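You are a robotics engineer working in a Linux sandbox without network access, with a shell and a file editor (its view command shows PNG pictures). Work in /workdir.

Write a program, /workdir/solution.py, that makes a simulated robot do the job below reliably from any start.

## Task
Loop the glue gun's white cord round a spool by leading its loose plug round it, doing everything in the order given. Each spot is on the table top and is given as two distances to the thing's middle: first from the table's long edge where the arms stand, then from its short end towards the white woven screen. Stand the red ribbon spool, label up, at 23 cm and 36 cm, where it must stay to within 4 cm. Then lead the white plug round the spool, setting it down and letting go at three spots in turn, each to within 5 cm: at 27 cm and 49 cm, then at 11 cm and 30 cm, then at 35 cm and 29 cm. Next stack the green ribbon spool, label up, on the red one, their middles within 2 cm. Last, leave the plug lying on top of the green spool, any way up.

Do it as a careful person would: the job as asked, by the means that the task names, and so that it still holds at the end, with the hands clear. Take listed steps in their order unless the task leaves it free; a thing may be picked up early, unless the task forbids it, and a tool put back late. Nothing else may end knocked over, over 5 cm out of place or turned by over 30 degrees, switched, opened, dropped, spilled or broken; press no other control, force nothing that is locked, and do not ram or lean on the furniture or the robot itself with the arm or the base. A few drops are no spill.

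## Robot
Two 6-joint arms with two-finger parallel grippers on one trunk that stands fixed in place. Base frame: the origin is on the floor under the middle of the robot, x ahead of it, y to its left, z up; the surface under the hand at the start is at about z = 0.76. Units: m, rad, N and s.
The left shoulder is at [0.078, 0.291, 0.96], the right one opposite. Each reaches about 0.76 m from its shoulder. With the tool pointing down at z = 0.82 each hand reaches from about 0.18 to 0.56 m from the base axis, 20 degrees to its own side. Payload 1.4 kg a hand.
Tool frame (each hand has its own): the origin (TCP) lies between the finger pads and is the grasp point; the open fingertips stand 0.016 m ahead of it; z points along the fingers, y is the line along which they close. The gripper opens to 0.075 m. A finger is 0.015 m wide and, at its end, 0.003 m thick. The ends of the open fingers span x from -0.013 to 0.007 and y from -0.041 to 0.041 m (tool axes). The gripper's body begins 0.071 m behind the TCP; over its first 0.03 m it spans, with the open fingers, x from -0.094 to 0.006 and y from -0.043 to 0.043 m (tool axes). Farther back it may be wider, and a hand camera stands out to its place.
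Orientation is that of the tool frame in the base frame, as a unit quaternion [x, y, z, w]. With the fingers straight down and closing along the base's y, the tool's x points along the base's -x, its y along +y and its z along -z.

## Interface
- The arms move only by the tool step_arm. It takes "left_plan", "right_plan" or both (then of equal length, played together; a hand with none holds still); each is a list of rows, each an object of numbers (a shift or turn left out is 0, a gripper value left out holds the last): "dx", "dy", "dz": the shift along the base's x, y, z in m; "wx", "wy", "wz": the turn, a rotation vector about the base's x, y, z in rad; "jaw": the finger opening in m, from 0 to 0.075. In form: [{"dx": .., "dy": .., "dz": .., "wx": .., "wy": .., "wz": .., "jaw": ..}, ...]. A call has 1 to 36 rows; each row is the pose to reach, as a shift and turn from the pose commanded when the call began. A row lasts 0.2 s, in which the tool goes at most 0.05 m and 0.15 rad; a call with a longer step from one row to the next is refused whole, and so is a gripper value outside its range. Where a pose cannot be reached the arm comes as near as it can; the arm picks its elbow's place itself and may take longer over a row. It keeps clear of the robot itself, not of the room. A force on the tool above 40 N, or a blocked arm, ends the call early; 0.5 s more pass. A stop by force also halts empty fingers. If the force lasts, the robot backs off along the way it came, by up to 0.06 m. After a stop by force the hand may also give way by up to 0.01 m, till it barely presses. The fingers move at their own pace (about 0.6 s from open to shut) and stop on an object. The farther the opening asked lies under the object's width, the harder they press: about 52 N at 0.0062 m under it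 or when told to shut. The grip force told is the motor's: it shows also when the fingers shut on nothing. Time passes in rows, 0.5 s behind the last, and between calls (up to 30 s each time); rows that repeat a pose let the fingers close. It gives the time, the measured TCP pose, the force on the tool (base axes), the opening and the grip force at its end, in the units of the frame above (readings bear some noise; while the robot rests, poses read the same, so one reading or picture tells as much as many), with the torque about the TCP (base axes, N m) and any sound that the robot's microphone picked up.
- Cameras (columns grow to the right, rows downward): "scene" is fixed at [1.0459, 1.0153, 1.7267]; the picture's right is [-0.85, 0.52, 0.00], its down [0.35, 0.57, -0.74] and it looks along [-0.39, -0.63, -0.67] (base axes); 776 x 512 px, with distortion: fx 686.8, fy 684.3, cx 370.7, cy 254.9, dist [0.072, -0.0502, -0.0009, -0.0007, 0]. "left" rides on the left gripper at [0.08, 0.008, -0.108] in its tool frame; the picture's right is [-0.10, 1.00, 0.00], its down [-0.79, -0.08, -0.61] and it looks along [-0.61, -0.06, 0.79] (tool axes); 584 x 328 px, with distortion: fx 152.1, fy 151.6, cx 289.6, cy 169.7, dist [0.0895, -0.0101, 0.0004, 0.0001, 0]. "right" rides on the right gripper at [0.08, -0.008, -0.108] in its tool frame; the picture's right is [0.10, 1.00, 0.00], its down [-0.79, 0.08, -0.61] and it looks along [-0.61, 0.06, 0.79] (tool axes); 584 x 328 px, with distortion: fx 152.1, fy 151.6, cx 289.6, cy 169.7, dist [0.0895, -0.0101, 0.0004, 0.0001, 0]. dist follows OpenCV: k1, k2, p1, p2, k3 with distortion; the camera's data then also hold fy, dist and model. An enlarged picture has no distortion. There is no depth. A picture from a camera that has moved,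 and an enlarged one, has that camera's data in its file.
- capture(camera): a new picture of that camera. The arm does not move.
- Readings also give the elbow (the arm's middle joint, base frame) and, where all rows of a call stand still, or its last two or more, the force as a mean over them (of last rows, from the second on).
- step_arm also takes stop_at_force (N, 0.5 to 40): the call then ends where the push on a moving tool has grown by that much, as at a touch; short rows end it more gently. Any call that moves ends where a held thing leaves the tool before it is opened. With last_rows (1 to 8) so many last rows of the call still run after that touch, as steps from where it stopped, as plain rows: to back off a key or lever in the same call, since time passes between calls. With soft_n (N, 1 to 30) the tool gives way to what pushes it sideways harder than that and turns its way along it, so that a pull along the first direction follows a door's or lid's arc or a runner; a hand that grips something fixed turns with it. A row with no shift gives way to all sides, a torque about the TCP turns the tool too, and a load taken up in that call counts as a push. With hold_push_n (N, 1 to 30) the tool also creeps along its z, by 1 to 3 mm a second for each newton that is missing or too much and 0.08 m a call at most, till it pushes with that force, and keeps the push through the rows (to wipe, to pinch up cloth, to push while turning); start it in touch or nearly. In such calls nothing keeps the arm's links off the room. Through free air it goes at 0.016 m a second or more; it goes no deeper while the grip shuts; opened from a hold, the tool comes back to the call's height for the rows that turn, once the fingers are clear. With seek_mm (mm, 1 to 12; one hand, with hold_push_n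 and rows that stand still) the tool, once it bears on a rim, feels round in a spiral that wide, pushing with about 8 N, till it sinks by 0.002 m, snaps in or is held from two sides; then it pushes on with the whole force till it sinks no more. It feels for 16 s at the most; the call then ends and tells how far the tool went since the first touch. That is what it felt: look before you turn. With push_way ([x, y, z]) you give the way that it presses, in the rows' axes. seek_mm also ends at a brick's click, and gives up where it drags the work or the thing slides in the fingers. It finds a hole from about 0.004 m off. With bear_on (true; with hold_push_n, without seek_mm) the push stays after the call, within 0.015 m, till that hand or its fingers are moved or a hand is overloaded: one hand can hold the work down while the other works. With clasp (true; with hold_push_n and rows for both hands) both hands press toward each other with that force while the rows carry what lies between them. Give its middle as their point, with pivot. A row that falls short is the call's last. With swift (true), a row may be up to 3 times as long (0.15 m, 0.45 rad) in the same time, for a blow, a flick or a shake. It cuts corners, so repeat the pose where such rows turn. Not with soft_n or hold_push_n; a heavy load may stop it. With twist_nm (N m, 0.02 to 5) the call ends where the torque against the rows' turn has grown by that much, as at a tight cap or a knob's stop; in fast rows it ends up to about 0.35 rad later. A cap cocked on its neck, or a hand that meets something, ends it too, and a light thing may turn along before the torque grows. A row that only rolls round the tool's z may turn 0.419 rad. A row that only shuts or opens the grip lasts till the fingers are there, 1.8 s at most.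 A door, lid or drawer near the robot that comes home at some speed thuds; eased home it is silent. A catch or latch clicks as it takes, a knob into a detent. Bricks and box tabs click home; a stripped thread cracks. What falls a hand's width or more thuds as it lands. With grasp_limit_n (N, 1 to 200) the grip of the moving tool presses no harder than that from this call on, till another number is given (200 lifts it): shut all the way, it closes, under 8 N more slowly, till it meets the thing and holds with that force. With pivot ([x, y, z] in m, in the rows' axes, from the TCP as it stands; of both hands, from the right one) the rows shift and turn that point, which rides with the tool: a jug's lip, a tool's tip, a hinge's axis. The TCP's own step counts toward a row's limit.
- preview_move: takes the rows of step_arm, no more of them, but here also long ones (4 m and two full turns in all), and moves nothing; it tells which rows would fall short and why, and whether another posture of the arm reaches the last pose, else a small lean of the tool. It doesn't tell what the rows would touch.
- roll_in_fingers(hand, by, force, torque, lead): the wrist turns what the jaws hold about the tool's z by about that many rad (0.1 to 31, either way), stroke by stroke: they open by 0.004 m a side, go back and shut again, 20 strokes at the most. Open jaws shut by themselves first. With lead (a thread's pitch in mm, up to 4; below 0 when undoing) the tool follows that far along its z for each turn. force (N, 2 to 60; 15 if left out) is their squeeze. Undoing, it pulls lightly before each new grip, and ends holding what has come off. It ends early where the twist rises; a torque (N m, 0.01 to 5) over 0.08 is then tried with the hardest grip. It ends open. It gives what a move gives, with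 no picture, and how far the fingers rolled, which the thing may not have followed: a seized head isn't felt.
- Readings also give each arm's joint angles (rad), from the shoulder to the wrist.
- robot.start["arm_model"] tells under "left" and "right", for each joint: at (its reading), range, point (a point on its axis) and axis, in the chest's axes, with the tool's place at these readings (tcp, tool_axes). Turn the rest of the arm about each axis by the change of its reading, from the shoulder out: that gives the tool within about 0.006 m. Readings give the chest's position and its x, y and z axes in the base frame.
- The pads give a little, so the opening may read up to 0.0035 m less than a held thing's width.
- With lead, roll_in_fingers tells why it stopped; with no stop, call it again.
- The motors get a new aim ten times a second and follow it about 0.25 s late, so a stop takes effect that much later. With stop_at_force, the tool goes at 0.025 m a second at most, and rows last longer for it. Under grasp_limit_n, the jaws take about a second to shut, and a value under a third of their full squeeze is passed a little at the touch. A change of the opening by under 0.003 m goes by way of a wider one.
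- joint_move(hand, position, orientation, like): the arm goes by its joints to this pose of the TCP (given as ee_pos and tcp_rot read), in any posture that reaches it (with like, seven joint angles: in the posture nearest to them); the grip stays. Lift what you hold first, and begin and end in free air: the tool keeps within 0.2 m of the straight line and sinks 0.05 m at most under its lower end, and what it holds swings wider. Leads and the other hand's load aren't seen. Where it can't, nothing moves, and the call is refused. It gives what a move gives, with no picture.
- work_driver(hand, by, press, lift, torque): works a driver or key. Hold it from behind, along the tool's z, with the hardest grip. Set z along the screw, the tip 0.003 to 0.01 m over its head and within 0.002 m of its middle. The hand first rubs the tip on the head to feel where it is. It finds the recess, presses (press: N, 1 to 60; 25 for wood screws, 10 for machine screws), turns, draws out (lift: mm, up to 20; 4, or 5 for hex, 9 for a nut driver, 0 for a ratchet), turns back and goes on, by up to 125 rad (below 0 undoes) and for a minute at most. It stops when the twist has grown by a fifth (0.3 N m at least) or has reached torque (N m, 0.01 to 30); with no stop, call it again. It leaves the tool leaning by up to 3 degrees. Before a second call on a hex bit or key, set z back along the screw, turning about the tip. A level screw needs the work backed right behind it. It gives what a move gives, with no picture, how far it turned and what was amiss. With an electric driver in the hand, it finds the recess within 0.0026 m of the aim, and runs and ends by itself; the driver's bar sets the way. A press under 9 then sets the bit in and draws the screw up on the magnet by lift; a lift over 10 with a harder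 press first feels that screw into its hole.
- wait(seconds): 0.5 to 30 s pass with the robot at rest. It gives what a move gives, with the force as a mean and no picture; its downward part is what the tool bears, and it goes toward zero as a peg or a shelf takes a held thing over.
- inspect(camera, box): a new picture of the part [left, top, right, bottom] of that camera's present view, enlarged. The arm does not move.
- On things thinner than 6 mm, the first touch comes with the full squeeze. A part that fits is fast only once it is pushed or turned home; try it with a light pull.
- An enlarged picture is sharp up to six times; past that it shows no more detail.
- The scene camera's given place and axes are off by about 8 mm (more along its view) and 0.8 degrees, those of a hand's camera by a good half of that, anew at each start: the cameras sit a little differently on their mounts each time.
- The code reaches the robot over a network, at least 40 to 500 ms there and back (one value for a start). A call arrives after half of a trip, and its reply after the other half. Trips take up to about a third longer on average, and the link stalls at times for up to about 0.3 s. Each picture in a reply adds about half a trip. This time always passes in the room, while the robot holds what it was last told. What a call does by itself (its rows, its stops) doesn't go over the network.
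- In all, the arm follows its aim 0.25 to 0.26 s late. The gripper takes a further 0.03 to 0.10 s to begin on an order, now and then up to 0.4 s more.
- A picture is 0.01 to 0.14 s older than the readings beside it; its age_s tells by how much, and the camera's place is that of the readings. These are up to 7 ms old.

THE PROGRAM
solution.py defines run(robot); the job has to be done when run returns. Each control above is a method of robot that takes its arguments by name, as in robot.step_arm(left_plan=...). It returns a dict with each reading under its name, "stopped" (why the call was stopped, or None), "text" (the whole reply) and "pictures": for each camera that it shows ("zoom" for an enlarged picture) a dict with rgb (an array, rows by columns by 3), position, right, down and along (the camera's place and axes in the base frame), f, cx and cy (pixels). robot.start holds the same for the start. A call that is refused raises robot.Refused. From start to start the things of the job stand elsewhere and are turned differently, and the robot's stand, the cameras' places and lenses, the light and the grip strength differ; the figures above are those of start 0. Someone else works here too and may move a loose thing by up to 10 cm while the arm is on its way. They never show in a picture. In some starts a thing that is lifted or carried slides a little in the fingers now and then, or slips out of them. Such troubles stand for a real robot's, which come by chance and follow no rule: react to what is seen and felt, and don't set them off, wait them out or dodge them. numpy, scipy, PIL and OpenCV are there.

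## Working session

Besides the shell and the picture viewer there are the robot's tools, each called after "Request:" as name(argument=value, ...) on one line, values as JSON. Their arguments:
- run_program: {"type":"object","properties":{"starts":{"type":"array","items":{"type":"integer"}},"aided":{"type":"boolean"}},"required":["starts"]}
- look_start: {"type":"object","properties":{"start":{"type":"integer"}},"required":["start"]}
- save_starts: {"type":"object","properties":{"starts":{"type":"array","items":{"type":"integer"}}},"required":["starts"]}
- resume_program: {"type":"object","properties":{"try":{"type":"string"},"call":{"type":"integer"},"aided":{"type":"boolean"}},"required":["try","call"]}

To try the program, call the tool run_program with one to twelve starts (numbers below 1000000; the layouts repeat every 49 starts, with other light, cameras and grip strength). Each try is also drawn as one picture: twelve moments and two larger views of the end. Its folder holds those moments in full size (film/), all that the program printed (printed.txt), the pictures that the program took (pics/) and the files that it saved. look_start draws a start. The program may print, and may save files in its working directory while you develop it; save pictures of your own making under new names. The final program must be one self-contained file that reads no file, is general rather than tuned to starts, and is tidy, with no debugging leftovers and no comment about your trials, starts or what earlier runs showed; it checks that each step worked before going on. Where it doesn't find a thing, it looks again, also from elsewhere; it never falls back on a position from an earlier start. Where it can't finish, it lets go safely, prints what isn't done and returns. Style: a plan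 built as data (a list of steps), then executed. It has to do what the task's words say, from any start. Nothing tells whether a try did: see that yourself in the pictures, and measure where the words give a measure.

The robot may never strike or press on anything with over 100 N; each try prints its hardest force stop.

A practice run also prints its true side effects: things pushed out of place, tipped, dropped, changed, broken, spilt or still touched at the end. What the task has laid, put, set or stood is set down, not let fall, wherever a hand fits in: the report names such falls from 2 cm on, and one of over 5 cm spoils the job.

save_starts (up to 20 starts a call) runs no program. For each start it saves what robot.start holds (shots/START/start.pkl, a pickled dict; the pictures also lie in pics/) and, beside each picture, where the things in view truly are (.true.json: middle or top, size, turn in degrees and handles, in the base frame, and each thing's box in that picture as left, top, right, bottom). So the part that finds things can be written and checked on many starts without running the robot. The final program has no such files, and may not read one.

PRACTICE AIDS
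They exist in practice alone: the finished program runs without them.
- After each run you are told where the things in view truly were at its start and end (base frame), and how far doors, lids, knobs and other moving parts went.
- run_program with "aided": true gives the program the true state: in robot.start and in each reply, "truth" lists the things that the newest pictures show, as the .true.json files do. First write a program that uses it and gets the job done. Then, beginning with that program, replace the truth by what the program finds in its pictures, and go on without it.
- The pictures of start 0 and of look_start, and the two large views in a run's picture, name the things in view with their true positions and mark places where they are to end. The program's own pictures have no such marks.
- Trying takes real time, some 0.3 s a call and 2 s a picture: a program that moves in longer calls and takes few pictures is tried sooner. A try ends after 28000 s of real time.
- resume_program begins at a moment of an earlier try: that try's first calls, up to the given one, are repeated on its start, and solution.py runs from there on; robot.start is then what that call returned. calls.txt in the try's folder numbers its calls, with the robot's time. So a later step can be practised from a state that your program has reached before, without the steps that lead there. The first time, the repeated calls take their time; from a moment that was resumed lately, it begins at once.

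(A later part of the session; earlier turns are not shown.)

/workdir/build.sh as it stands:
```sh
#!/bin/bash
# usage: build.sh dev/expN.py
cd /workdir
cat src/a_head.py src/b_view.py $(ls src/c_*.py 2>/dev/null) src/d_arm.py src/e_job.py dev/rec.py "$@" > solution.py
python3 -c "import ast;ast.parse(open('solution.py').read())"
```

```bash
cd /workdir && cat src/e_job.py
```

```text
# ---------------------------------------------------------------- the job

SPOOL_GRIP, SPOOL_FORCE = 0.011, 20  # how far under its top a spool is gripped, and how hard
PLUG_GRIP, PLUG_FORCE, PLUG_WIDTHS = np.array([-0.003, 0.0, 0.0]), 30, (0.018, 0.06)
STACK_Z = TABLE_Z + 2 * SPOOL_HEIGHT
Carry = namedtuple("Carry", "cost hand grasp rots")


class Unfinished(Exception):
    """A step could not be done."""


def clearance(pos, rot, obstacles):
    """Least distance from the open hand to the table and to upright cylinders, less a margin that grows behind the fingers."""
    outline = hand_outline(OPEN)
    points, behind = pos[..., None, :] + outline @ np.swapaxes(rot, -1, -2), np.maximum(-outline[:, 2], 0)
    least = points[..., 2] - TABLE_Z - 0.1 * behind
    for top, radius in obstacles:
        margin = 0.006 + np.minimum(0.3 * behind, 0.02)
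        least = np.minimum(least, outside(gap(points, top) - radius, points[..., 2] - top[2]) - margin)
    return least.min(-1)


def strain(hand, pos, rot, obstacles):
    """How awkward these poses are for a hand: 0 if easy, 10 or more if it can't take them."""
    spare = hand.reach.spare(pos, rot)
    cost = np.where(spare > 0.004, 20 * np.maximum(0.03 - spare, 0), 10.0)
    cost += 100 * np.maximum(0.002 - clearance(pos, rot, obstacles), 0)
    return cost + 100 * np.maximum(0.015 - hand.reach.room(pos, rot), 0)


def back_off(rot):
    """The way out from a grip: back along the fingers and a little upwards."""
    return 0.02 * UP - 0.035 * rot[..., 2]


class Workplace:
    """The two hands, the table's measures and what is known of the things on it."""

    def __init__(self, robot):
        self.link = Link(robot)
        self.hands = [Hand(self.link, name) for name in ("left", "right")]
        self.corner = self.table_axes = None
        self.spools, self.plug, self.failed_grasps = {}, None, []

    def mistrust(self, hand, rot):
        """A cost for orientations like those in which this hand has lately failed to grip."""
        return sum(0.7 * ((rot * old).sum((-1, -2)) > 2.8) for user, old in self.failed_grasps if user is hand)

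    def spot(self, from_edge, from_end, height=0.0):
        return self.corner + np.array([from_edge, from_end]) @ self.table_axes + height * UP

    def obstacles(self, but=None):
        found = [(top, SPOOL_RADIUS) for colour, top in self.spools.items() if colour != but]
        if self.plug and but != "plug":
            found.append((self.plug.centre + 0.015 * UP, 0.025))
        return found

    def nearer_hand(self, point):
        return min(self.hands, key=lambda hand: gap(hand.reach.base, point))

    def park(self, hand):
        place = at_height(hand.reach.base * [1, 1.5, 1] + [0.16, 0, 0], 1.0)
        if np.linalg.norm(hand.aim[0] - place) > 0.05:
            hand.travel(place, hand.reach.facing(place, 0.2), OPEN)

    def take_turn(self, hand):
        for other in self.hands:
            if other is not hand:
                self.park(other)

    def clear_hands(self):
        """Set down and let go of whatever is still held, and take both hands out of the way."""
        for hand in self.hands:
            if PLUG_WIDTHS[0] < hand.opening() < OPEN - 0.003:
                hand.touch_down(TABLE_Z + 0.026, 0.012)
                hand.set_jaw(OPEN)
            self.park(hand)

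    def overlook(self, hand, point, side=0.0, unlike=None):
        """Bring a hand to where its camera looks steeply down on a point so far to its side, at an angle to an earlier view."""
        pitch, roll, ahead = grid(np.arange(-0.2, 1.1, 0.1), np.arange(-1.2, 1.21, 0.3), (0.02, 0.035))
        rots = tool_rotation(heading(point - hand.reach.base), pitch, 0.0, roll)
        pos = point - np.einsum("nij,jn->ni", rots, np.broadcast_arrays(ahead, side, 0.096))
        pos[:, 2] = np.maximum(pos[:, 2], max([TABLE_Z] + [top[2] for top, _ in self.obstacles()]) + 0.05)
        sights = unit(pos + rots @ hand.mount[0] - point)
        cost = strain(hand, pos, rots, []) - 5 * sights[:, 2] + 0.4 * abs(roll) + 2 * np.maximum(-pitch, 0)
        if unlike:
            cost += 10 * np.maximum(0.58 - np.linalg.norm(sights - unit(unlike.position - point), axis=1), 0)
        best = cost.argmin()
        self.take_turn(hand)
        hand.travel(pos[best], rots[best], OPEN)

    def check_cameras(self):
        """Let each hand camera see its own fingertips a few times, against different parts of the table."""
        for hand in self.hands[::-1]:
            self.take_turn(hand)
            place = np.array([0.34, hand.reach.base[1] / 2, 0.93])
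            for roll in (0.0, 0.4, -0.4, 0.8, -0.8, 0.2, -0.2):
                if len(hand.shifts) < 3:
                    hand.travel(place, hand.reach.facing(place, 0.0, roll), OPEN)
                    hand.look(hand.pose()[0], 0.05)
            note("shifts", hand.name, np.array(hand.shifts) * 1000)

    def measure_edge(self, hand, inward, places):
        """Find an edge from above, looking along it, then measure it with the fingers close over it."""
        along = np.cross(UP, inward) * (1 if inward[1] else -1)
        rot = tool_rotation(heading(along), 0.0, 0.0, 0.0)
        for place in places:
            hand.travel(place, rot, OPEN)
            rough = table_edge(hand.look(), inward, place + 0.1 * along, 0.25)
            if rough is None:
                continue
            over = place - rough[1] * ((place - rough[0]) @ rough[1] - 0.04)
            hand.travel(at_height(over, TABLE_Z + 0.06), rot)
            edge = table_edge(hand.look(), inward, over + 0.03 * along, 0.14)
            if edge is not None:
                return over - edge[1] * ((over - edge[0]) @ edge[1]), edge[1]
        raise Unfinished("the table's edges were not found")

    def measure_table(self):
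        hand = self.hands[0]
        self.take_turn(hand)
        places = np.array([[0.4, 0.4, 0.95], [0.34, 0.52, 0.98], [0.45, 0.3, 0.98]])
        on_end, from_end = self.measure_edge(hand, -np.eye(3)[1], places)
        places = on_end * [0, 1, 0] + np.array([[0.28, -0.33, 0.95], [0.34, -0.25, 1.0], [0.24, -0.4, 1.0]])
        on_edge, inward = self.measure_edge(hand, np.eye(3)[0], places)
        inward = unit(inward + np.cross(UP, from_end))
        self.table_axes = np.array([inward, np.cross(inward, UP)])
        self.corner = at_height(on_edge + self.table_axes[1] * ((on_end - on_edge) @ self.table_axes[1]), TABLE_Z)
        note("corner", self.corner, np.degrees(heading(inward)))


class SpoolWork(Workplace):
    """Finding and moving the spools."""

    def search_views(self):
        """Pictures of the whole work place: the fixed camera's first, then the hands' from several places."""
        yield View(self.link.robot.capture(camera="scene")["pictures"]["scene"])
        for spot in ((0.2, 0.6), (0.22, 0.3), (0.34, 0.5), (0.3, 0.15), (0.12, 0.45), (0.3, 0.75)):
            place = self.spot(*spot, 0.19)
            hand = self.nearer_hand(place)
            self.take_turn(hand)
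            hand.travel(place, hand.reach.facing(place, 0.15), OPEN)
            yield hand.look()

    def search_spool(self, colour):
        """Look for a spool from one place after another, and make sure of it from close by."""
        for view in self.search_views():
            rough = spot_spool(view, colour, self.spot(0.27, 0.45, SPOOL_HEIGHT), (0.3, 0.45))
            if rough is not None:
                hand = self.nearer_hand(rough)
                self.overlook(hand, rough)
                self.spools[colour] = rough
                if self.see_spool(hand, colour, wide=True) is not None:
                    return
        raise Unfinished(f"the {colour} spool was not found")

    def see_spool(self, hand, colour, wide=False):
        """Measure a spool with the hand camera where it stands now: the middle of its top, or None if it is lost."""
        last = self.spools.pop(colour)
        for attempt in range(wide, 2):
            guess = spot_spool(hand.look(), colour, last, 0.16) if attempt else last
            for _ in range(2):
                top = None if guess is None else measure_spool(hand.look(guess, 0.06), colour, guess)
                note_spool(self, hand, colour, top)
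                if top is not None and gap(top, guess) < 0.025:
                    self.spools[colour] = top
                    return top
                guess = top
        return None

    def study_spool(self, hand, colour):
        """Take a hand over a spool and measure it; search for it if it is not there."""
        for _ in range(3):
            if colour not in self.spools:
                self.search_spool(colour)
            self.overlook(hand, self.spools[colour])
            if self.see_spool(hand, colour) is not None:
                return self.spools[colour]
        raise Unfinished(f"the {colour} spool could not be measured")

    def match_hands(self, colour):
        """Let both hands measure one spool, and take it that the truth lies between their measures."""
        for _ in range(3):
            tops = np.array([self.study_spool(hand, colour) for hand in self.hands[::-1]])
            if gap(*tops) < 0.05:
                self.spools[colour] = tops.mean(0)
                for hand, top in zip(self.hands[::-1], tops):
                    hand.correct((top - tops.mean(0)) * FLAT)
                note("bias", *[hand.bias for hand in self.hands])
                return
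        raise Unfinished("the two hands' measures do not agree")

    def plan_spool(self, colour, goal):
        """The hand and its orientations for taking the spool and for standing its top at goal, or None."""
        best = (5.0, None)
        lean, toward = np.meshgrid(np.arange(0, 0.9, 0.04), np.arange(-1.2, 1.21, 0.15), indexing="ij")
        for hand in self.hands:
            ends = []
            for top in (self.spools[colour], goal):
                rot = tool_rotation(heading(top - hand.reach.base) + toward, lean, 0.0, 0.0)
                pos = top - SPOOL_GRIP * UP + np.zeros_like(rot[..., 0])
                others = [other for other in self.obstacles(colour) if gap(other[0], top) > 0.03]
                cost = 0.4 * abs(toward) + np.maximum(*(strain(hand, pos + z * UP, rot, others) for z in (0.0, 0.05)))
                cost += 10 * (hand.reach.spare(pos + 0.04 * UP, rot) < 0.012) + self.mistrust(hand, rot)
                ends.append((cost.min(1), rot[np.arange(len(rot)), cost.argmin(1)]))
            total = ends[0][0] + ends[1][0] + lean[:, 0] + gap(self.spools[colour], hand.reach.base)
            if total.min() < best[0]:
                best = (total.min(), (hand, ends[0][1][total.argmin()], ends[1][1][total.argmin()]))
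        return best[1]

    def hover_over(self, hand, colour, rot):
        """Measure a spool from just above with the hand so turned; True if it is about where it was thought."""
        thought = self.spools[colour]
        self.take_turn(hand)
        hand.travel(thought + 0.05 * UP, rot, OPEN)
        top = self.see_spool(hand, colour)
        return top is not None and gap(top, thought) < 0.04

    def take_spool(self, hand, colour, rot):
        """Try to grip a spool, and keep in mind how that went; True if the hand holds it."""
        held = self.hover_over(hand, colour, rot) and self.grip_spool(hand, colour, rot)
        self.failed_grasps = [] if held else self.failed_grasps + [(hand, rot)]
        return held

    def grip_spool(self, hand, colour, rot):
        """Centre the open fingers over the spool, lower them round it and shut them; True if they hold it."""
        planned = top = self.spools[colour]
        if hand.reach.spare(top + np.outer([-SPOOL_GRIP, 0.03], UP), np.array([rot, rot])).min() < 0.01:
            return False
        for _ in range(5):
            hover = top + 0.028 * UP
            if np.linalg.norm(hover - hand.pose()[0]) > 0.012:
                hand.follow([(hover, rot)], 0.015)
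            hand.settle(hover, rot, (0.004, 0.0008, 0.005))
            top = self.see_spool(hand, colour)
            if top is None or gap(top, planned) > 0.03:
                return False
            off = (top - hand.pose()[0]) * FLAT @ rot
            if abs(off[1]) < 0.0013 and abs(off[0]) < 0.005:
                break
        if abs(off[1]) > 0.0025 or abs(off[0]) > 0.008:
            return False
        grip = top - SPOOL_GRIP * UP
        hand.shift((grip - hand.pose()[0]) * UP, 0.008)
        for _ in range(3):
            short = (grip - hand.pose()[0])[2]
            if short > -0.003 or hand.aim[0][2] < grip[2] - 0.018:
                break
            hand.shift(short * UP)
        note("  at", hand.pose()[0] - grip, off)
        if hand.pose()[0][2] < grip[2] + 0.008:
            if hand.set_jaw(0.0, SPOOL_FORCE) and hand.opening() > 2 * SPOOL_RADIUS - 0.006:
                note("  opening", hand.opening())
                return True
            note("  opening BAD", hand.opening())
            hand.set_jaw(OPEN)
        hand.follow([(top + 0.05 * UP, rot)], 0.015)
        return False

    def carry_spool(self, hand, colour, goal, put, base=None):
        """Carry the gripped spool no higher than need be and stand it with its top at goal.

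        A spool that it is to stand on is looked at on the way; if that has moved, this one is stood beside it.
        """
        start, (pos, rot) = self.spools[colour], hand.pose()
        held = rot.T @ (start - pos)
        passed = [top[2] for top, radius in self.obstacles(colour) if gap_to_way(top, start, goal) < radius + 0.055]
        lift = max(start[2], goal[2], *np.add(passed, SPOOL_HEIGHT)) + (0.036 if passed else 0.02) - start[2] + pos[2]
        hand.follow([(at_height(pos, lift), hand.aim[1])], 0.015)
        if base and gap(start, goal) > 0.12:
            beside = goal + 0.1 * put[:, 1] * np.sign((start - goal) @ put[:, 1]) - 0.04 * put[:, 0]
            if hand.follow([(at_height(beside, lift), put)], 0.02):
                top = self.see_spool(hand, base)
                if top is None or gap(top, goal) > 0.03:
                    goal = start
        end = goal - put @ held
        if hand.opening() > SPOOL_RADIUS:
            hand.follow([(at_height(end, lift), put)], 0.02)
        if hand.opening() > SPOOL_RADIUS:
            hand.settle(at_height(end, lift), put, (0.003, 0.003, 0.01))
            hand.touch_down(end[2], 0.009)
        hand.set_jaw(OPEN)
        pos, rot = hand.pose()
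        self.spools[colour] = at_height(pos + rot @ held, goal[2])
        hand.follow([(hand.aim[0] + 0.075 * UP, hand.aim[1])], 0.012)
        return self.see_spool(hand, colour)

    def stand_spool(self, colour, spot, tolerance):
        """Move a spool until it is seen to stand at a spot; from one hand to the other if neither reaches both ends."""
        goal = self.spot(*spot, SPOOL_HEIGHT)
        for _ in range(8):
            if colour not in self.spools:
                self.search_spool(colour)
            if gap(self.spools[colour], goal) < tolerance and abs(self.spools[colour] - goal)[2] < SPOOL_HEIGHT / 2:
< truncated lines 297-396 >
...tops, key=lambda spot: gap(spot, last)):
            if self.locate_plug(self.nearer_hand(spot), spot, 0.08):
                return
        raise Unfinished("the plug was not found")

    def find_things(self):
        self.search_spool("green")
        self.search_spool("red")
        self.search_plug()
        self.plug_start, self.plug_seen_by = self.plug.centre, None

    def plug_grip(self):
        """The point at which to grip the plug as it lies, and the level direction in which the fingers close."""
        _, centre, rot = self.plug
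        side = unit(np.cross(UP, rot[:, 1]) if abs(rot[2, 1]) < 0.7 else max(rot.T[::2], key=lambda a: -abs(a[2])) * FLAT)
        middle = centre + side * (plug_extent(rot, side) - plug_extent(rot, -side)) / 2
        return middle + UP * np.clip(self.plug_level() + 0.028 - centre[2], 0.0, 0.012), side

    def plug_way(self, places):
        """The grip's places for carrying the plug: up from where it lies, then a little above each of these."""
        grip = self.plug_grip()[0]
        first = at_height(grip, max(places[0][2], self.plug_level()))
        return np.array([first, *places]) + (grip[2] - self.plug_level() + 0.018) * UP

    def plan_carry(self, hand, places, turns):
        """The best grasp and orientations for carrying the plug over these places, turning it as told."""
        (grip, side), way, obstacles = self.plug_grip(), self.plug_way(places), self.obstacles("plug")
        flip, lean = grid([0, np.pi], np.arange(-1.2, 1.21, 0.1))
        square = tool_rotation(heading(side) + np.pi / 2 + flip, 0, 0, 0)
        square = Rotation.from_rotvec(np.outer(lean, side)).as_matrix() @ square
        twist, tip = grid(np.arange(-0.5, 0.51, 0.1), np.arange(-0.8, 0.81, 0.1))
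        skews = Rotation.from_rotvec(np.outer(twist, UP) + np.outer(tip, np.cross(side, UP)))
        grasps = skews.as_matrix()[None] @ square[:, None]
        pos = grip - grasps @ PLUG_GRIP + max(TABLE_Z - self.plug_level(), 0.0) * UP
        take = np.maximum(*(strain(hand, pos + part * back_off(grasps), grasps, obstacles) for part in (0.0, 0.8)))
        take += skews.magnitude() + 2 * np.maximum(skews.magnitude() - 0.3, 0) + self.mistrust(hand, grasps)

        extra = np.arange(-2.4, 2.41, 0.15)
        angles = np.r_[0.0, turns] + np.outer(extra, np.linspace(0, 1, len(way) + 1)[1:])
        rots = turn_z(angles)[None] @ square[:, None, None]
        strains = strain(hand, way - rots @ PLUG_GRIP, rots, obstacles)
        put = strains[..., -1] + 0.1 * np.minimum(strains[..., :-1], 3).sum(-1) + 0.8 * extra ** 2
        rolls = hand.reach.wrist_angles(way - rots @ PLUG_GRIP, rots)[..., 3]
        put += np.where((abs(np.diff(rolls)) < 2.5).all(-1), 0.0, np.inf)
        jump = abs(hand.reach.wrist_angles(pos, grasps)[..., 3, None] - rolls[:, None, :, 0]) > 2.5
        total = np.where(jump, np.inf, take[:, :, None] + put[:, None] + 0.4 * abs(lean)[:, None, None])
        i, j, k = np.unravel_index(total.argmin(), total.shape)
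        note("  plan", hand.name, total.min(), np.degrees([lean[i], twist[j], tip[j], extra[k]]).round())
        return Carry(total.min(), hand, grasps[i, j], rots[i, k])

    def choose_carry(self, places, turns):
        """The easiest carry by either hand, planned on that hand's own measure of the plug."""
        if self.plug_seen_by is None:
            self.search_plug()
        carries = [self.plan_carry(hand, places, turns) for hand in self.hands]
        for carry in sorted(carries, key=lambda carry: carry.cost + 0.2 * (carry.hand is not self.plug_seen_by)):
            if carry.hand is not self.plug_seen_by:
                self.search_plug(carry.hand)
                carry = self.plan_carry(carry.hand, places, turns)
            if carry.cost < 10:
                return carry
        raise Unfinished("the plug is out of reach")

    def follow_plug(self, hand, within, doubt):
        """Renew the plug's place from where the hand stands now; True if it shows there, lying as before."""
        view = hand.look(self.plug.centre, within + 0.035)
        plug = track_plug(view, self.plug, within, self.plug_level())
        note_plug(self, "TRACK", view, plug)
        if plug.score < PLUG_FAINT / 2 or angle_between(plug.rot, self.plug.rot) > min(0.15 + 3 * plug.score, 0.6):
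            return False
        self.plug = self.plug._replace(centre=view.nearest(plug.centre, self.plug.centre, np.array(doubt), 0.007))
        return True

    def grip_plug(self, hand, rot):
        """Bring the fingers round the plug's body, feel for the table beside it and shut them; True if they hold it."""
        def hover(distance):
            grip = self.plug_grip()[0] - rot @ PLUG_GRIP
            return at_height(grip, max(grip[2], level - tips + 0.001)) + distance * back_off(rot)

        planned, level, self.plug_seen_by = self.plug.centre, self.plug_level(), None
        tips = (hand_outline(OPEN) @ rot.T)[:, 2].min()
        self.take_turn(hand)
        hand.travel(hover(1.5), rot, OPEN)
        seen = self.follow_plug(hand, 0.04, (0.011, 0.011, 0.013))
        self.second_look = not self.second_look and (not seen or gap(self.plug.centre, planned) > 0.035)
        if self.second_look:
            return False
        hand.follow([(hover(0.8), rot)], spare=0.003)
        hand.settle(hover(0.8), rot, (0.005, 0.004, 0.006), 3)
        if level < TABLE_Z + 0.015:
            level = np.clip((TABLE_Z + self.plug_level()) / 2, TABLE_Z - 0.01, TABLE_Z + 0.01)
            hand.shift(at_height(hover(0.0), level + 0.018 - tips) - hand.pose()[0])
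            level = min(hand.touch_down(level + 0.005 - tips, 0.012, 0.014) + tips, TABLE_Z + 0.024)
        self.plug = self.plug._replace(centre=self.plug.centre + (level - 0.002 - self.plug_level()) * UP)
        self.follow_plug(hand, 0.025, (0.008, 0.008, 0.004))
        hand.shift(hover(0.0) - hand.pose()[0])
        hand.settle(hover(0.0), rot, (0.003, 0.004, 0.003), 3)
        shut = hand.set_jaw(0.0, PLUG_FORCE)
        note("  opening", hand.opening(), hand.pose()[0] - hover(0.0), "level", level - TABLE_Z)
        if shut and PLUG_WIDTHS[0] < hand.opening() < PLUG_WIDTHS[1]:
            note_inhand(self, hand, "grip")
            return True
        self.failed_grasps.append((hand, rot))
        self.let_go(hand)
        return False

    def let_go(self, hand):
        """Open the fingers slowly, so that the plug settles between them, and draw them back."""
        if hand.opening() > PLUG_WIDTHS[0]:
            hand.send([{"jaw": opening} for opening in np.repeat(np.arange(hand.opening() + 0.004, OPEN, 0.004), 2).tolist() + [OPEN]])
        hand.set_jaw(OPEN)
        hand.follow([(hand.aim[0] + 1.7 * back_off(hand.aim[1]), hand.aim[1])])

    def pass_over(self, hand, pose):
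        """Take the hand that holds the plug to a pose, rising on the way as far as it must to miss the spools."""
        (pos, rot), rises = hand.way([pose], 0.02), np.arange(0, 0.1, 0.005)
        free = clearance(pos + rises[:, None, None] * UP, rot, self.obstacles("plug")) > 0.002
        hand.follow(list(zip(pos + np.outer(ndimage.maximum_filter1d(rises[free.argmax(0)], 3), UP), rot)), 0.025)

    def carry_plug(self, carry, places, relative=False):
        """Carry the plug over these places and set it down at the last; returns how many of them it got to.

        Relative places were measured together with the plug, and are corrected as its place is.
        """
        hand, planned, reached = carry.hand, self.plug.centre, -1
        if not self.grip_plug(hand, carry.grasp):
            return 0
        way = self.plug_way(places) + relative * (self.plug.centre - planned) * FLAT
        hand.shift((0.02 + 3 * hand.play()) * UP)
        for pose in zip(way - carry.rots @ PLUG_GRIP + np.outer(np.arange(len(way)) == 0, 3 * hand.play() * UP), carry.rots):
            self.pass_over(hand, pose)
            note_way(self, hand, reached + 1, pose)
            if hand.opening() < PLUG_WIDTHS[0]:
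                self.plug = self.plug._replace(centre=at_height(hand.pose()[0], TABLE_Z + 0.025))
                break
            reached += 1
        else:
            self.failed_grasps = []
            hand.settle(*pose, (0.004, 0.004, 0.01), 2)
            note_inhand(self, hand, "over")
            hand.touch_down(pose[0][2] - 0.018, 0.01)
            self.plug = self.plug._replace(centre=at_height(hand.pose()[0], places[-1][2] + 0.025))
        note_held(self, hand)
        self.let_go(hand)
        return max(reached, 0)

    def lead_plug(self, spot, route):
        """Lead the plug along a route (spots, heights and turns in degrees) until it is seen lying at the spot."""
        goal = self.spot(*spot)
        places, turns = [self.spot(*row[:3]) for row in route], np.radians([row[3] for row in route])
        for attempt in range(12):
            carry = self.choose_carry(places, turns)
            done = self.carry_plug(carry, places)
            self.search_plug(carry.hand)
            miss = (goal - self.plug.centre) * FLAT
            note("  miss", miss)
            if done < len(places):
                places, turns = places[done:], turns[done:] - np.r_[0, turns][done]
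            elif gap(miss, 0.0) < min(0.022 + 0.003 * attempt, 0.04) and self.plug_level() < TABLE_Z + 0.02:
                if self.easy_heading is None:
                    self.easy_heading = heading(self.plug.rot[:, 1]) - 0.35
                return gap(miss, 0.0)
            else:
                lift = (0.06 if gap_to_way(self.spools["red"], self.plug.centre, goal) < 0.07 else 0.0) * UP
                places, turns = [goal + 0.03 * unit(miss) + lift, goal + 0.012 * unit(miss)], np.zeros(2)
        raise Unfinished("the plug would not stay at its spot")

    def plug_on_top(self, within):
        top = self.spools["green"]
        return gap(self.plug.centre, top) < within and self.plug.centre[2] > top[2] - 0.012

    def plug_stays(self, hand, within):
        """True if the plug is seen well on the green spool or, where it can't be made out, hides much of its label."""
        found = self.locate_plug(hand, self.plug.centre, 0.04)
        top = self.see_spool(hand, "green")
        if top is None:
            top = self.study_spool(hand, "green")
        note("  on top?", self.plug.centre - top, self.plug_level(), found, label_hidden(hand.look(top, 0.06), "green", top))
        return self.plug_on_top(within) if found else label_hidden(hand.look(top, 0.06), "green", top) > 0.25

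    def lay_plug(self, spot, aside, rest):
        """Lay the plug on the stack, after drawing slack into the cord, until it is seen to stay there."""
        retreat, drift = [(*rest, 0.1, 0), (*rest, 0.0, 0)], 0.0
        for attempt in range(8):
            if self.plug_seen_by is None:
                self.search_plug()
            top = self.spools["green"]
            if self.plug_on_top(0.06) and self.plug.rot[2, 1] < -0.87:  # it hangs over the rim, sleeve down
                drift = unit((self.plug.centre - top) * FLAT)
                self.lead_plug(rest, retreat)
            pull = unit((self.plug_start - top) * FLAT)
            turn = np.clip(wrap(self.easy_heading - heading(self.plug.rot[:, 1])), -0.8, 0.8) if attempt == 0 else 0.0
            # Let go, the plug yields to the cord's pull and, if it stands upright on its pins, tips towards its sleeve.
            tipping = (self.plug.rot[2, 2] > 0.7) * np.interp(self.plug.rot[2, 1], (-0.45, -0.1), (-0.5, 1.0))
            sway = pull + drift + tipping * unit(turn_z(turn) @ self.plug.rot[:, 1] * FLAT)
            route = np.array([(self.plug.centre - top) * FLAT + 0.07 * UP, 0.1 * UP - 0.08 * pull, 0.01 * UP - 0.007 * sway, -0.007 * sway])
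            carry = self.choose_carry(top + route, [0.0, turn, turn, turn])
            on_top = self.plug_on_top(0.06)
            if on_top or self.hover_over(carry.hand, "green", carry.rots[-1]):
                self.carry_plug(carry, self.spools["green"] + route, on_top)
            if self.study_spool(carry.hand, "green")[2] < STACK_Z - 0.02:
                self.study_spool(carry.hand, "red")
            offset = self.stack_offset(carry.hand)
            if offset is None or gap(offset, 0.0) > 0.017 or gap(self.spools["red"], self.spot(*spot)) > 0.036:
                self.search_plug()
                if gap(self.plug.centre, [self.spot(*spot), *self.spools.values()]).min() < 0.085:
                    self.lead_plug(rest, retreat)
                self.stack_spools(spot, aside)
            elif self.plug_stays(carry.hand, min(0.026 + 0.002 * attempt, 0.032)):
                return
        raise Unfinished("the plug would not stay on the green spool")


# Spots: from the table's long edge and from its short end. Routes add the plug's height and its turn in degrees.
# The springy cord would push the light spool off its spot, so the routes round it lift the cord clear of it.
RED_SPOT, HANDOVER_SPOT, ASIDE_SPOT = (0.23, 0.36), (0.16, 0.4), (0.24, 0.08)
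PLUG_SPOTS = [(0.27, 0.49), (0.11, 0.30), (0.35, 0.29)]
PLAN = [
    ("check how the hand cameras sit", Job.check_cameras, {}),
    ("measure the table", Job.measure_table, {}),
    ("find the spools and the plug", Job.find_things, {}),
    ("stand the green spool between the hands", Job.stand_spool, dict(colour="green", spot=HANDOVER_SPOT, tolerance=0.04)),
    ("match the hands' measures", Job.match_hands, dict(colour="green")),
    ("stand the green spool out of the cord's way", Job.stand_spool, dict(colour="green", spot=ASIDE_SPOT, tolerance=0.04)),
    ("stand the red spool at its spot", Job.stand_spool, dict(colour="red", spot=RED_SPOT, tolerance=0.012)),
    ("lead the plug to the first spot", Job.lead_plug, dict(spot=PLUG_SPOTS[0], route=[
        (0.31, 0.5, 0.01, 0), (0.2, 0.51, 0.01, -5), (0.26, 0.495, 0.0, -15)])),
    ("lead the plug to the second spot", Job.lead_plug, dict(spot=PLUG_SPOTS[1], route=[
        (0.13, 0.45, 0.16, -10), (0.06, 0.28, 0.14, -25), (0.105, 0.295, 0.11, -25), (0.107, 0.3, 0.0, -25)])),
    ("lead the plug to the third spot", Job.lead_plug, dict(spot=PLUG_SPOTS[2], route=[
        (0.11, 0.28, 0.18, 0), (0.23, 0.21, 0.16, -5), (0.365, 0.27, 0.1, -10), (0.353, 0.287, 0.0, -10)])),
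    ("stack the green spool on the red one", Job.stack_spools, dict(spot=RED_SPOT, aside=ASIDE_SPOT)),
    ("lay the plug on the green spool", Job.lay_plug, dict(spot=RED_SPOT, aside=ASIDE_SPOT, rest=PLUG_SPOTS[2])),
]


def run(robot):
    job = Job(robot)
    for done, (name, step, details) in enumerate(PLAN):
        try:
            miss = step(job, **details)
        except (Unfinished, robot.Refused) as trouble:
            print(f"Stopped: {trouble}. Not done: {'; '.join(left for left, _, _ in PLAN[done:])}.")
            break
        print(f"Done: {name}." if miss is None else f"Done: {name}, seen {100 * miss:.1f} cm off.")
    job.clear_hands()
```

```bash
cd /workdir && sed -n 290,400p src/e_job.py; cat dev/x.py; cat dev/x2.py
```

```text
    def stand_spool(self, colour, spot, tolerance):
        """Move a spool until it is seen to stand at a spot; from one hand to the other if neither reaches both ends."""
        goal = self.spot(*spot, SPOOL_HEIGHT)
        for _ in range(8):
            if colour not in self.spools:
                self.search_spool(colour)
            if gap(self.spools[colour], goal) < tolerance and abs(self.spools[colour] - goal)[2] < SPOOL_HEIGHT / 2:
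                return gap(self.spools[colour], goal)
            relays = [self.spot(a, b, SPOOL_HEIGHT) for a in (0.2, 0.12) for b in (0.36, 0.26, 0.46)]
            free = [relay for relay in relays if all(gap(relay, top) > 0.09 for top, _ in self.obstacles())]
            plans = ((target, self.plan_spool(colour, target)) for target in [goal] + free)
            target, plan = next((pair for pair in plans if pair[1]), (None, None))
            if plan is None:
                raise Unfinished(f"the {colour} spool is out of reach")
            hand, take, put = plan
            note("PLAN", colour, hand.name, np.degrees(np.arccos(np.clip(-take[2, 2], -1, 1))))
            if self.take_spool(hand, colour, take):
                self.carry_spool(hand, colour, target, put)
        raise Unfinished(f"the {colour} spool would not stand in its place")

    def stack_offset(self, hand):
        """From the green spool's middle to the red one's under it, seen aslant; None if they don't show so stacked."""
        for back in (0.06, 0.1):
            if "green" not in self.spools or self.spools["green"][2] < STACK_Z - 0.02:
                return None
            top = self.spools["green"]
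            place = top + 0.05 * UP - back * unit((top - hand.reach.base) * FLAT)
            self.take_turn(hand)
            hand.travel(place, hand.reach.facing(place, 0.3), OPEN)
            if self.see_spool(hand, "green") is not None:
                foot = self.spools["green"] - (2 * SPOOL_HEIGHT - 0.003) * UP
                found = measure_foot(hand.look(foot + 0.02 * UP, 0.07), "red", foot)
                note_foot(self, foot, found)
                if found is not None and gap(found, foot) < 0.04:
                    self.spools["red"] = self.spools["green"] + found - foot - SPOOL_HEIGHT * UP
                    return found - foot
        return None

    def stack_spools(self, spot, aside):
        """Stand the green spool on the red one at its spot, until they are seen to be so."""
        hand = self.hands[0]
        for attempt in range(7):
            offset = self.stack_offset(hand)
            if offset is not None and gap(self.spools["red"], self.spot(*spot)) < 0.032:
                if gap(offset, 0.0) < (0.011 if attempt < 3 else 0.016):
                    return gap(offset, 0.0)
                plan = self.plan_spool("green", self.spools["green"] + offset)
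                if plan and self.take_spool(plan[0], "green", plan[1]):
                    self.carry_spool(plan[0], "green", self.spools["green"] + offset, plan[1])
                continue
            self.stand_spool("green", aside, 0.12)
            self.study_spool(hand, "red")
            self.stand_spool("red", spot, 0.015)
            plan = self.plan_spool("green", self.spools["red"] + SPOOL_HEIGHT * UP)
            if plan is None:
                self.stand_spool("green", aside, 0.03)
            elif self.hover_over(plan[0], "red", plan[2]) and self.take_spool(plan[0], "green", plan[1]):
                base = "red" if attempt < 3 else None
                self.carry_spool(plan[0], "green", self.spools["red"] + SPOOL_HEIGHT * UP, plan[2], base)
        raise Unfinished("the green spool would not stand on the red one")


class Job(SpoolWork):
    """Finding and moving the plug, and the job as a whole."""

    def __init__(self, robot):
        super().__init__(robot)
        self.plug_seen_by = self.plug_start = self.easy_heading = None
        self.second_look = False

    def plug_level(self):
        return self.plug.centre[2] - plug_height(self.plug.rot, self.plug.centre[2] - 0.03)

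    def locate_plug(self, hand, guess, within):
        """Measure the plug from two places with a hand's camera; True if both pictures show it near the guess."""
        levels = [TABLE_Z] + sorted(top[2] for top in self.spools.values() if gap(top, guess) < within + 0.02)[-1:]
        side, self.plug_seen_by = 0.07 * np.sign(hand.reach.base[1]), None
        self.overlook(hand, guess, -side)
        first = hand.look(guess, within + 0.035)
        found = [(level, find_plug(first, guess, within, level)) for level in levels]
        note_plugs(self, "FIND", first, [plugs[0] for _, plugs in found])
        found = [(level, plugs) for level, plugs in found if plugs[0].score > PLUG_FAINT]
        if not found:
            return False
        middle = np.mean([plugs[0].centre for _, plugs in found], axis=0)
        for place, aside in ((middle, side), (guess + [0.0, 0.04, 0.0], -side)):
            self.overlook(hand, place, aside, first)
            second = hand.look(middle, 0.045 + 0.02 * len(found))
            agreed = [agreed_plug([first, second], [plugs, find_plug(second, plugs[0].centre, 0.03, level)], level)
                      for level, plugs in found]
            note_plugs(self, "PLUG", second, agreed)
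            agreed = [plug for plug in agreed if plug and not any(
                gap(plug.centre, top) < SPOOL_RADIUS and plug.centre[2] < top[2] - 0.02 for top in self.spools.values())]
            if agreed:
                self.plug, self.plug_seen_by = max(agreed, key=lambda plug: plug.score), hand
            if agreed or max(plugs[0].score for _, plugs in found) < PLUG_CLEAR:
                break
        return bool(agreed)

    def search_plug(self, hand=None):
        """Look for the plug where it was last, then over the table outwards from there."""
        last = self.plug.centre if self.plug else self.spot(0.4, 0.48, 0.025)
        if self.plug and self.locate_plug(hand or self.nearer_hand(last), last, 0.05):
            return
        spots = [self.spot(a, b, 0.025) for a, b in zip(*grid(np.arange(0.06, 0.55, 0.12), np.arange(0.06, 0.85, 0.12)))]
        tops = [top + 0.025 * UP for top in self.spools.values()]
        for spot in sorted([at_height(last, TABLE_Z + 0.025)] + spots + tops, key=lambda spot: gap(spot, last)):
            if self.locate_plug(self.nearer_hand(spot), spot, 0.08):
                return
        raise Unfinished("the plug was not found")


def rel(j,p): return np.round((np.asarray(p)-_O[0])*100,1)
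def pose_text(rot):
    a=Rotation.from_matrix(rot).as_euler('ZXY',degrees=True); return f'{(a[0]+90+180)%360-180:.0f}/{a[1]:.0f}/{a[2]:.0f}'
def note_plug(j,tag,view,p):
    t=_TRUTH.get('plug'); _DATA[-1]['fit']=(tuple(p),tuple(p),0); _DATA[-1]['shift']=view.position-_DATA[-1]['pic']['position']
    note('   '+tag,f'{p.score:.2f}',rel(j,p.centre),pose_text(p.rot),'el%.0f'%np.degrees(np.arcsin(unit(view.position-p.centre)[2])),'|',*([rel(j,t['centre']),(t['yaw']+90+180)%360-180,t['tilt']] if t else []),'i',len(_DATA)-1,'call',j.link.robot.n)
def note_plugs(j,tag,view,ps):
    for p in ps:
        if p is None: note('   '+tag,'none i',len(_DATA)-1)
        else: note_plug(j,tag,view,p)
def note_inhand(j,hand,tag):
    v=hand.look(hand.pose()[0],0.05); pos,rot=hand.pose(); t=_TRUTH.get('plug'); d=_DATA[-1]
    d['tag']='inhand '+tag; d['belief']=tuple(j.plug); d['bias']=hand.bias.copy(); d['shift']=v.position-d['pic']['position']; d['step']=_O[1]; d['spools']=dict(j.spools)
    if t: note('   INHAND',tag,np.round((np.array(t['centre'])-pos)@rot*100,1),(t['yaw']+270)%360-180,t['tilt'],round(hand.opening(),4),'i',len(_DATA)-1)
def spools_true(j): return [rel(j,np.array(x['centre'])+[0,0,0.017]) for x in _DATA[-1]['truth'] if x['name']=='ribbon spool' and gap(x['centre'],_O[0])<0.4]
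def note_spool(j,hand,colour,top):
    T=spools_true(j); m=None if top is None else rel(j,top)
    note('   spool',colour,hand.name[0],m,'%.2f'%measure_spool.best,'err',*([min((m-t for t in T),key=np.linalg.norm).round(1)] if T and top is not None else []),'i',len(_DATA)-1,'call',j.link.robot.n)
def note_foot(j,foot,found):
    note('   FOOT',None if found is None else np.round((found-foot)*100,1),*spools_true(j),'i',len(_DATA)-1)
def note_way(j,hand,i,pose):
    sh,tu=hand.error(*pose); note('   WAY',i,hand.name[0],rel(j,hand.pose()[0]),'off',np.round(sh*100,1),round(np.degrees(tu.magnitude())),hand.opening())
def note_held(j,hand):
    note('   HELD',rel(j,hand.pose()[0]),round(hand.opening(),3)); snap(j,_O[1]+'.h')
def snap(j,tag):
    c=View(j.link.robot.start['pictures']['scene']).project(_O[0]+[0.07,-0.05,0.03]).astype(int); w,h=(150,99)
    c=np.clip(c,[w,h],[776-w,512-h]); r=j.link.robot.inspect(camera='scene',box=[int(c[0]-w),int(c[1]-h),int(c[0]+w),int(c[1]+h)]); _DATA[-1]['tag']=tag
    t=_TRUTH.get('plug')
    if t: note(tag,'plug',rel(j,t['centre']),(t['yaw']+270)%360-180,t['tilt'],*[rel(j,x['centre']) for x in r['truth'] if x['name']=='ribbon spool'],'call',j.link.robot.n,'t',j.link.reading['time_s'])
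_O=[np.zeros(3),'']; _LAST='end'
def run(robot):
    robot=_Rec(robot); j=Job(robot)
    f=[t for t in robot.start.get('truth',[]) if t['name']=='craft table far end']
    if f: f=f[0]['top']; _O[0]=np.array([f[0]-0.35+0.23,f[1]+0.22-0.36,TABLE_Z])
    note('origin',_O[0])
    try:
        for tag,(name,step,details) in zip('cam table find hand match aside red s1 s2 s3 stacked end'.split(),PLAN):
            _O[1]=tag; note('STEP',name,'call',robot.n); step(j,**details)
            if tag=='table':
                if not f: _O[0]=j.spot(0.23,0.36); note('origin',_O[0])
                note('goal error',rel(j,j.spot(0.23,0.36)))
            if tag=='end': j.clear_hands(); robot.wait(seconds=3)
            if tag in('red','s1','s2','s3','stacked','end'): snap(j,tag)
            if tag==_LAST: break
        note('RESULT done')
    except Unfinished as e: note('UNFINISHED',e); print('UNFINISHED',e); j.clear_hands(); snap(j,'end')
    except Exception: note('CRASH',_tb.format_exc()); print('CRASH')
    finally: _pickle.dump(_DATA,open('data.pkl','wb'))

def rel(j,p): return np.round((np.asarray(p)-_O[0])*100,1)
def pose_text(rot):
    a=Rotation.from_matrix(rot).as_euler('ZXY',degrees=True); return f'{(a[0]+90+180)%360-180:.0f}/{a[1]:.0f}/{a[2]:.0f}'
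def note_plug(j,tag,view,p):
    t=_TRUTH.get('plug'); _DATA[-1]['fit']=(tuple(p),tuple(p),0); _DATA[-1]['shift']=view.position-_DATA[-1]['pic']['position']
    note('   '+tag,f'{p.score:.2f}',rel(j,p.centre),pose_text(p.rot),'el%.0f'%np.degrees(np.arcsin(unit(view.position-p.centre)[2])),'|',*([rel(j,t['centre']),(t['yaw']+90+180)%360-180,t['tilt']] if t else []),'i',len(_DATA)-1,'call',j.link.robot.n)
def note_plugs(j,tag,view,ps):
    for p in ps:
        if p is None: note('   '+tag,'none i',len(_DATA)-1)
        else: note_plug(j,tag,view,p)
def note_inhand(j,hand,tag):
    v=hand.look(hand.pose()[0],0.05); pos,rot=hand.pose(); t=_TRUTH.get('plug'); d=_DATA[-1]
    d['tag']='inhand '+tag; d['belief']=tuple(j.plug); d['bias']=hand.bias.copy(); d['shift']=v.position-d['pic']['position']; d['step']=_O[1]; d['spools']=dict(j.spools)
    if t: note('   INHAND',tag,np.round((np.array(t['centre'])-pos)@rot*100,1),(t['yaw']+270)%360-180,t['tilt'],round(hand.opening(),4),'i',len(_DATA)-1)
def spools_true(j): return [rel(j,np.array(x['centre'])+[0,0,0.017]) for x in _DATA[-1]['truth'] if x['name']=='ribbon spool' and gap(x['centre'],_O[0])<0.4]
def note_spool(j,hand,colour,top):
    T=spools_true(j); m=None if top is None else rel(j,top)
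    note('   spool',colour,hand.name[0],m,'%.2f'%measure_spool.best,'err',*([min((m-t for t in T),key=np.linalg.norm).round(1)] if T and top is not None else []),'i',len(_DATA)-1,'call',j.link.robot.n)
def note_foot(j,foot,found):
    note('   FOOT',None if found is None else np.round((found-foot)*100,1),*spools_true(j),'i',len(_DATA)-1)
def note_way(j,hand,i,pose):
    sh,tu=hand.error(*pose); note('   WAY',i,hand.name[0],rel(j,hand.pose()[0]),'off',np.round(sh*100,1),round(np.degrees(tu.magnitude())),hand.opening())
def note_held(j,hand):
    note('   HELD',rel(j,hand.pose()[0]),round(hand.opening(),3)); snap(j,_O[1]+'.h')
def snap(j,tag):
    c=View(j.link.robot.start['pictures']['scene']).project(_O[0]+[0.07,-0.05,0.03]).astype(int); w,h=(150,99)
    c=np.clip(c,[w,h],[776-w,512-h]); r=j.link.robot.inspect(camera='scene',box=[int(c[0]-w),int(c[1]-h),int(c[0]+w),int(c[1]+h)]); _DATA[-1]['tag']=tag
    t=_TRUTH.get('plug')
    if t: note(tag,'plug',rel(j,t['centre']),(t['yaw']+270)%360-180,t['tilt'],*[rel(j,x['centre']) for x in r['truth'] if x['name']=='ribbon spool'],'call',j.link.robot.n,'t',j.link.reading['time_s'])
_O=[np.zeros(3),'']; _LAST='end'
def run(robot):
    robot=_Rec(robot); j=Job(robot)
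    f=[t for t in robot.start.get('truth',[]) if t['name']=='craft table far end']
    if f: f=f[0]['top']; _O[0]=np.array([f[0]-0.35+0.23,f[1]+0.22-0.36,TABLE_Z])
    note('origin',_O[0])
    try:
        for tag,(name,step,details) in zip('cam table find hand match aside red s1 s2 s3 stacked end'.split(),PLAN):
            _O[1]=tag; note('STEP',name,'call',robot.n); step(j,**details)
            if tag=='table':
                if not f: _O[0]=j.spot(0.23,0.36); note('origin',_O[0])
                note('goal error',rel(j,j.spot(0.23,0.36)))
            if tag=='end': j.clear_hands(); robot.wait(seconds=3)
            if tag in('red','s1','s2','s3','stacked','end'): snap(j,tag)
            if tag==_LAST: break
        note('RESULT done')
    except Unfinished as e: note('UNFINISHED',e); print('UNFINISHED',e); j.clear_hands(); snap(j,'end')
    except Exception: note('CRASH',_tb.format_exc()); print('CRASH')
    finally: _pickle.dump(_DATA,open('data.pkl','wb'))
_stays=Job.plug_stays; _N=[0]
def _forced(self,hand,within):
    r=_stays(self,hand,within); _N[0]+=1
    if r and _N[0]==1: note('FORCED RELAY'); return False
    return r
Job.plug_stays=_forced
```

```bash
cd /workdir && ./build.sh dev/x.py && wc -l solution.py
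```

```text
1533 solution.py
```

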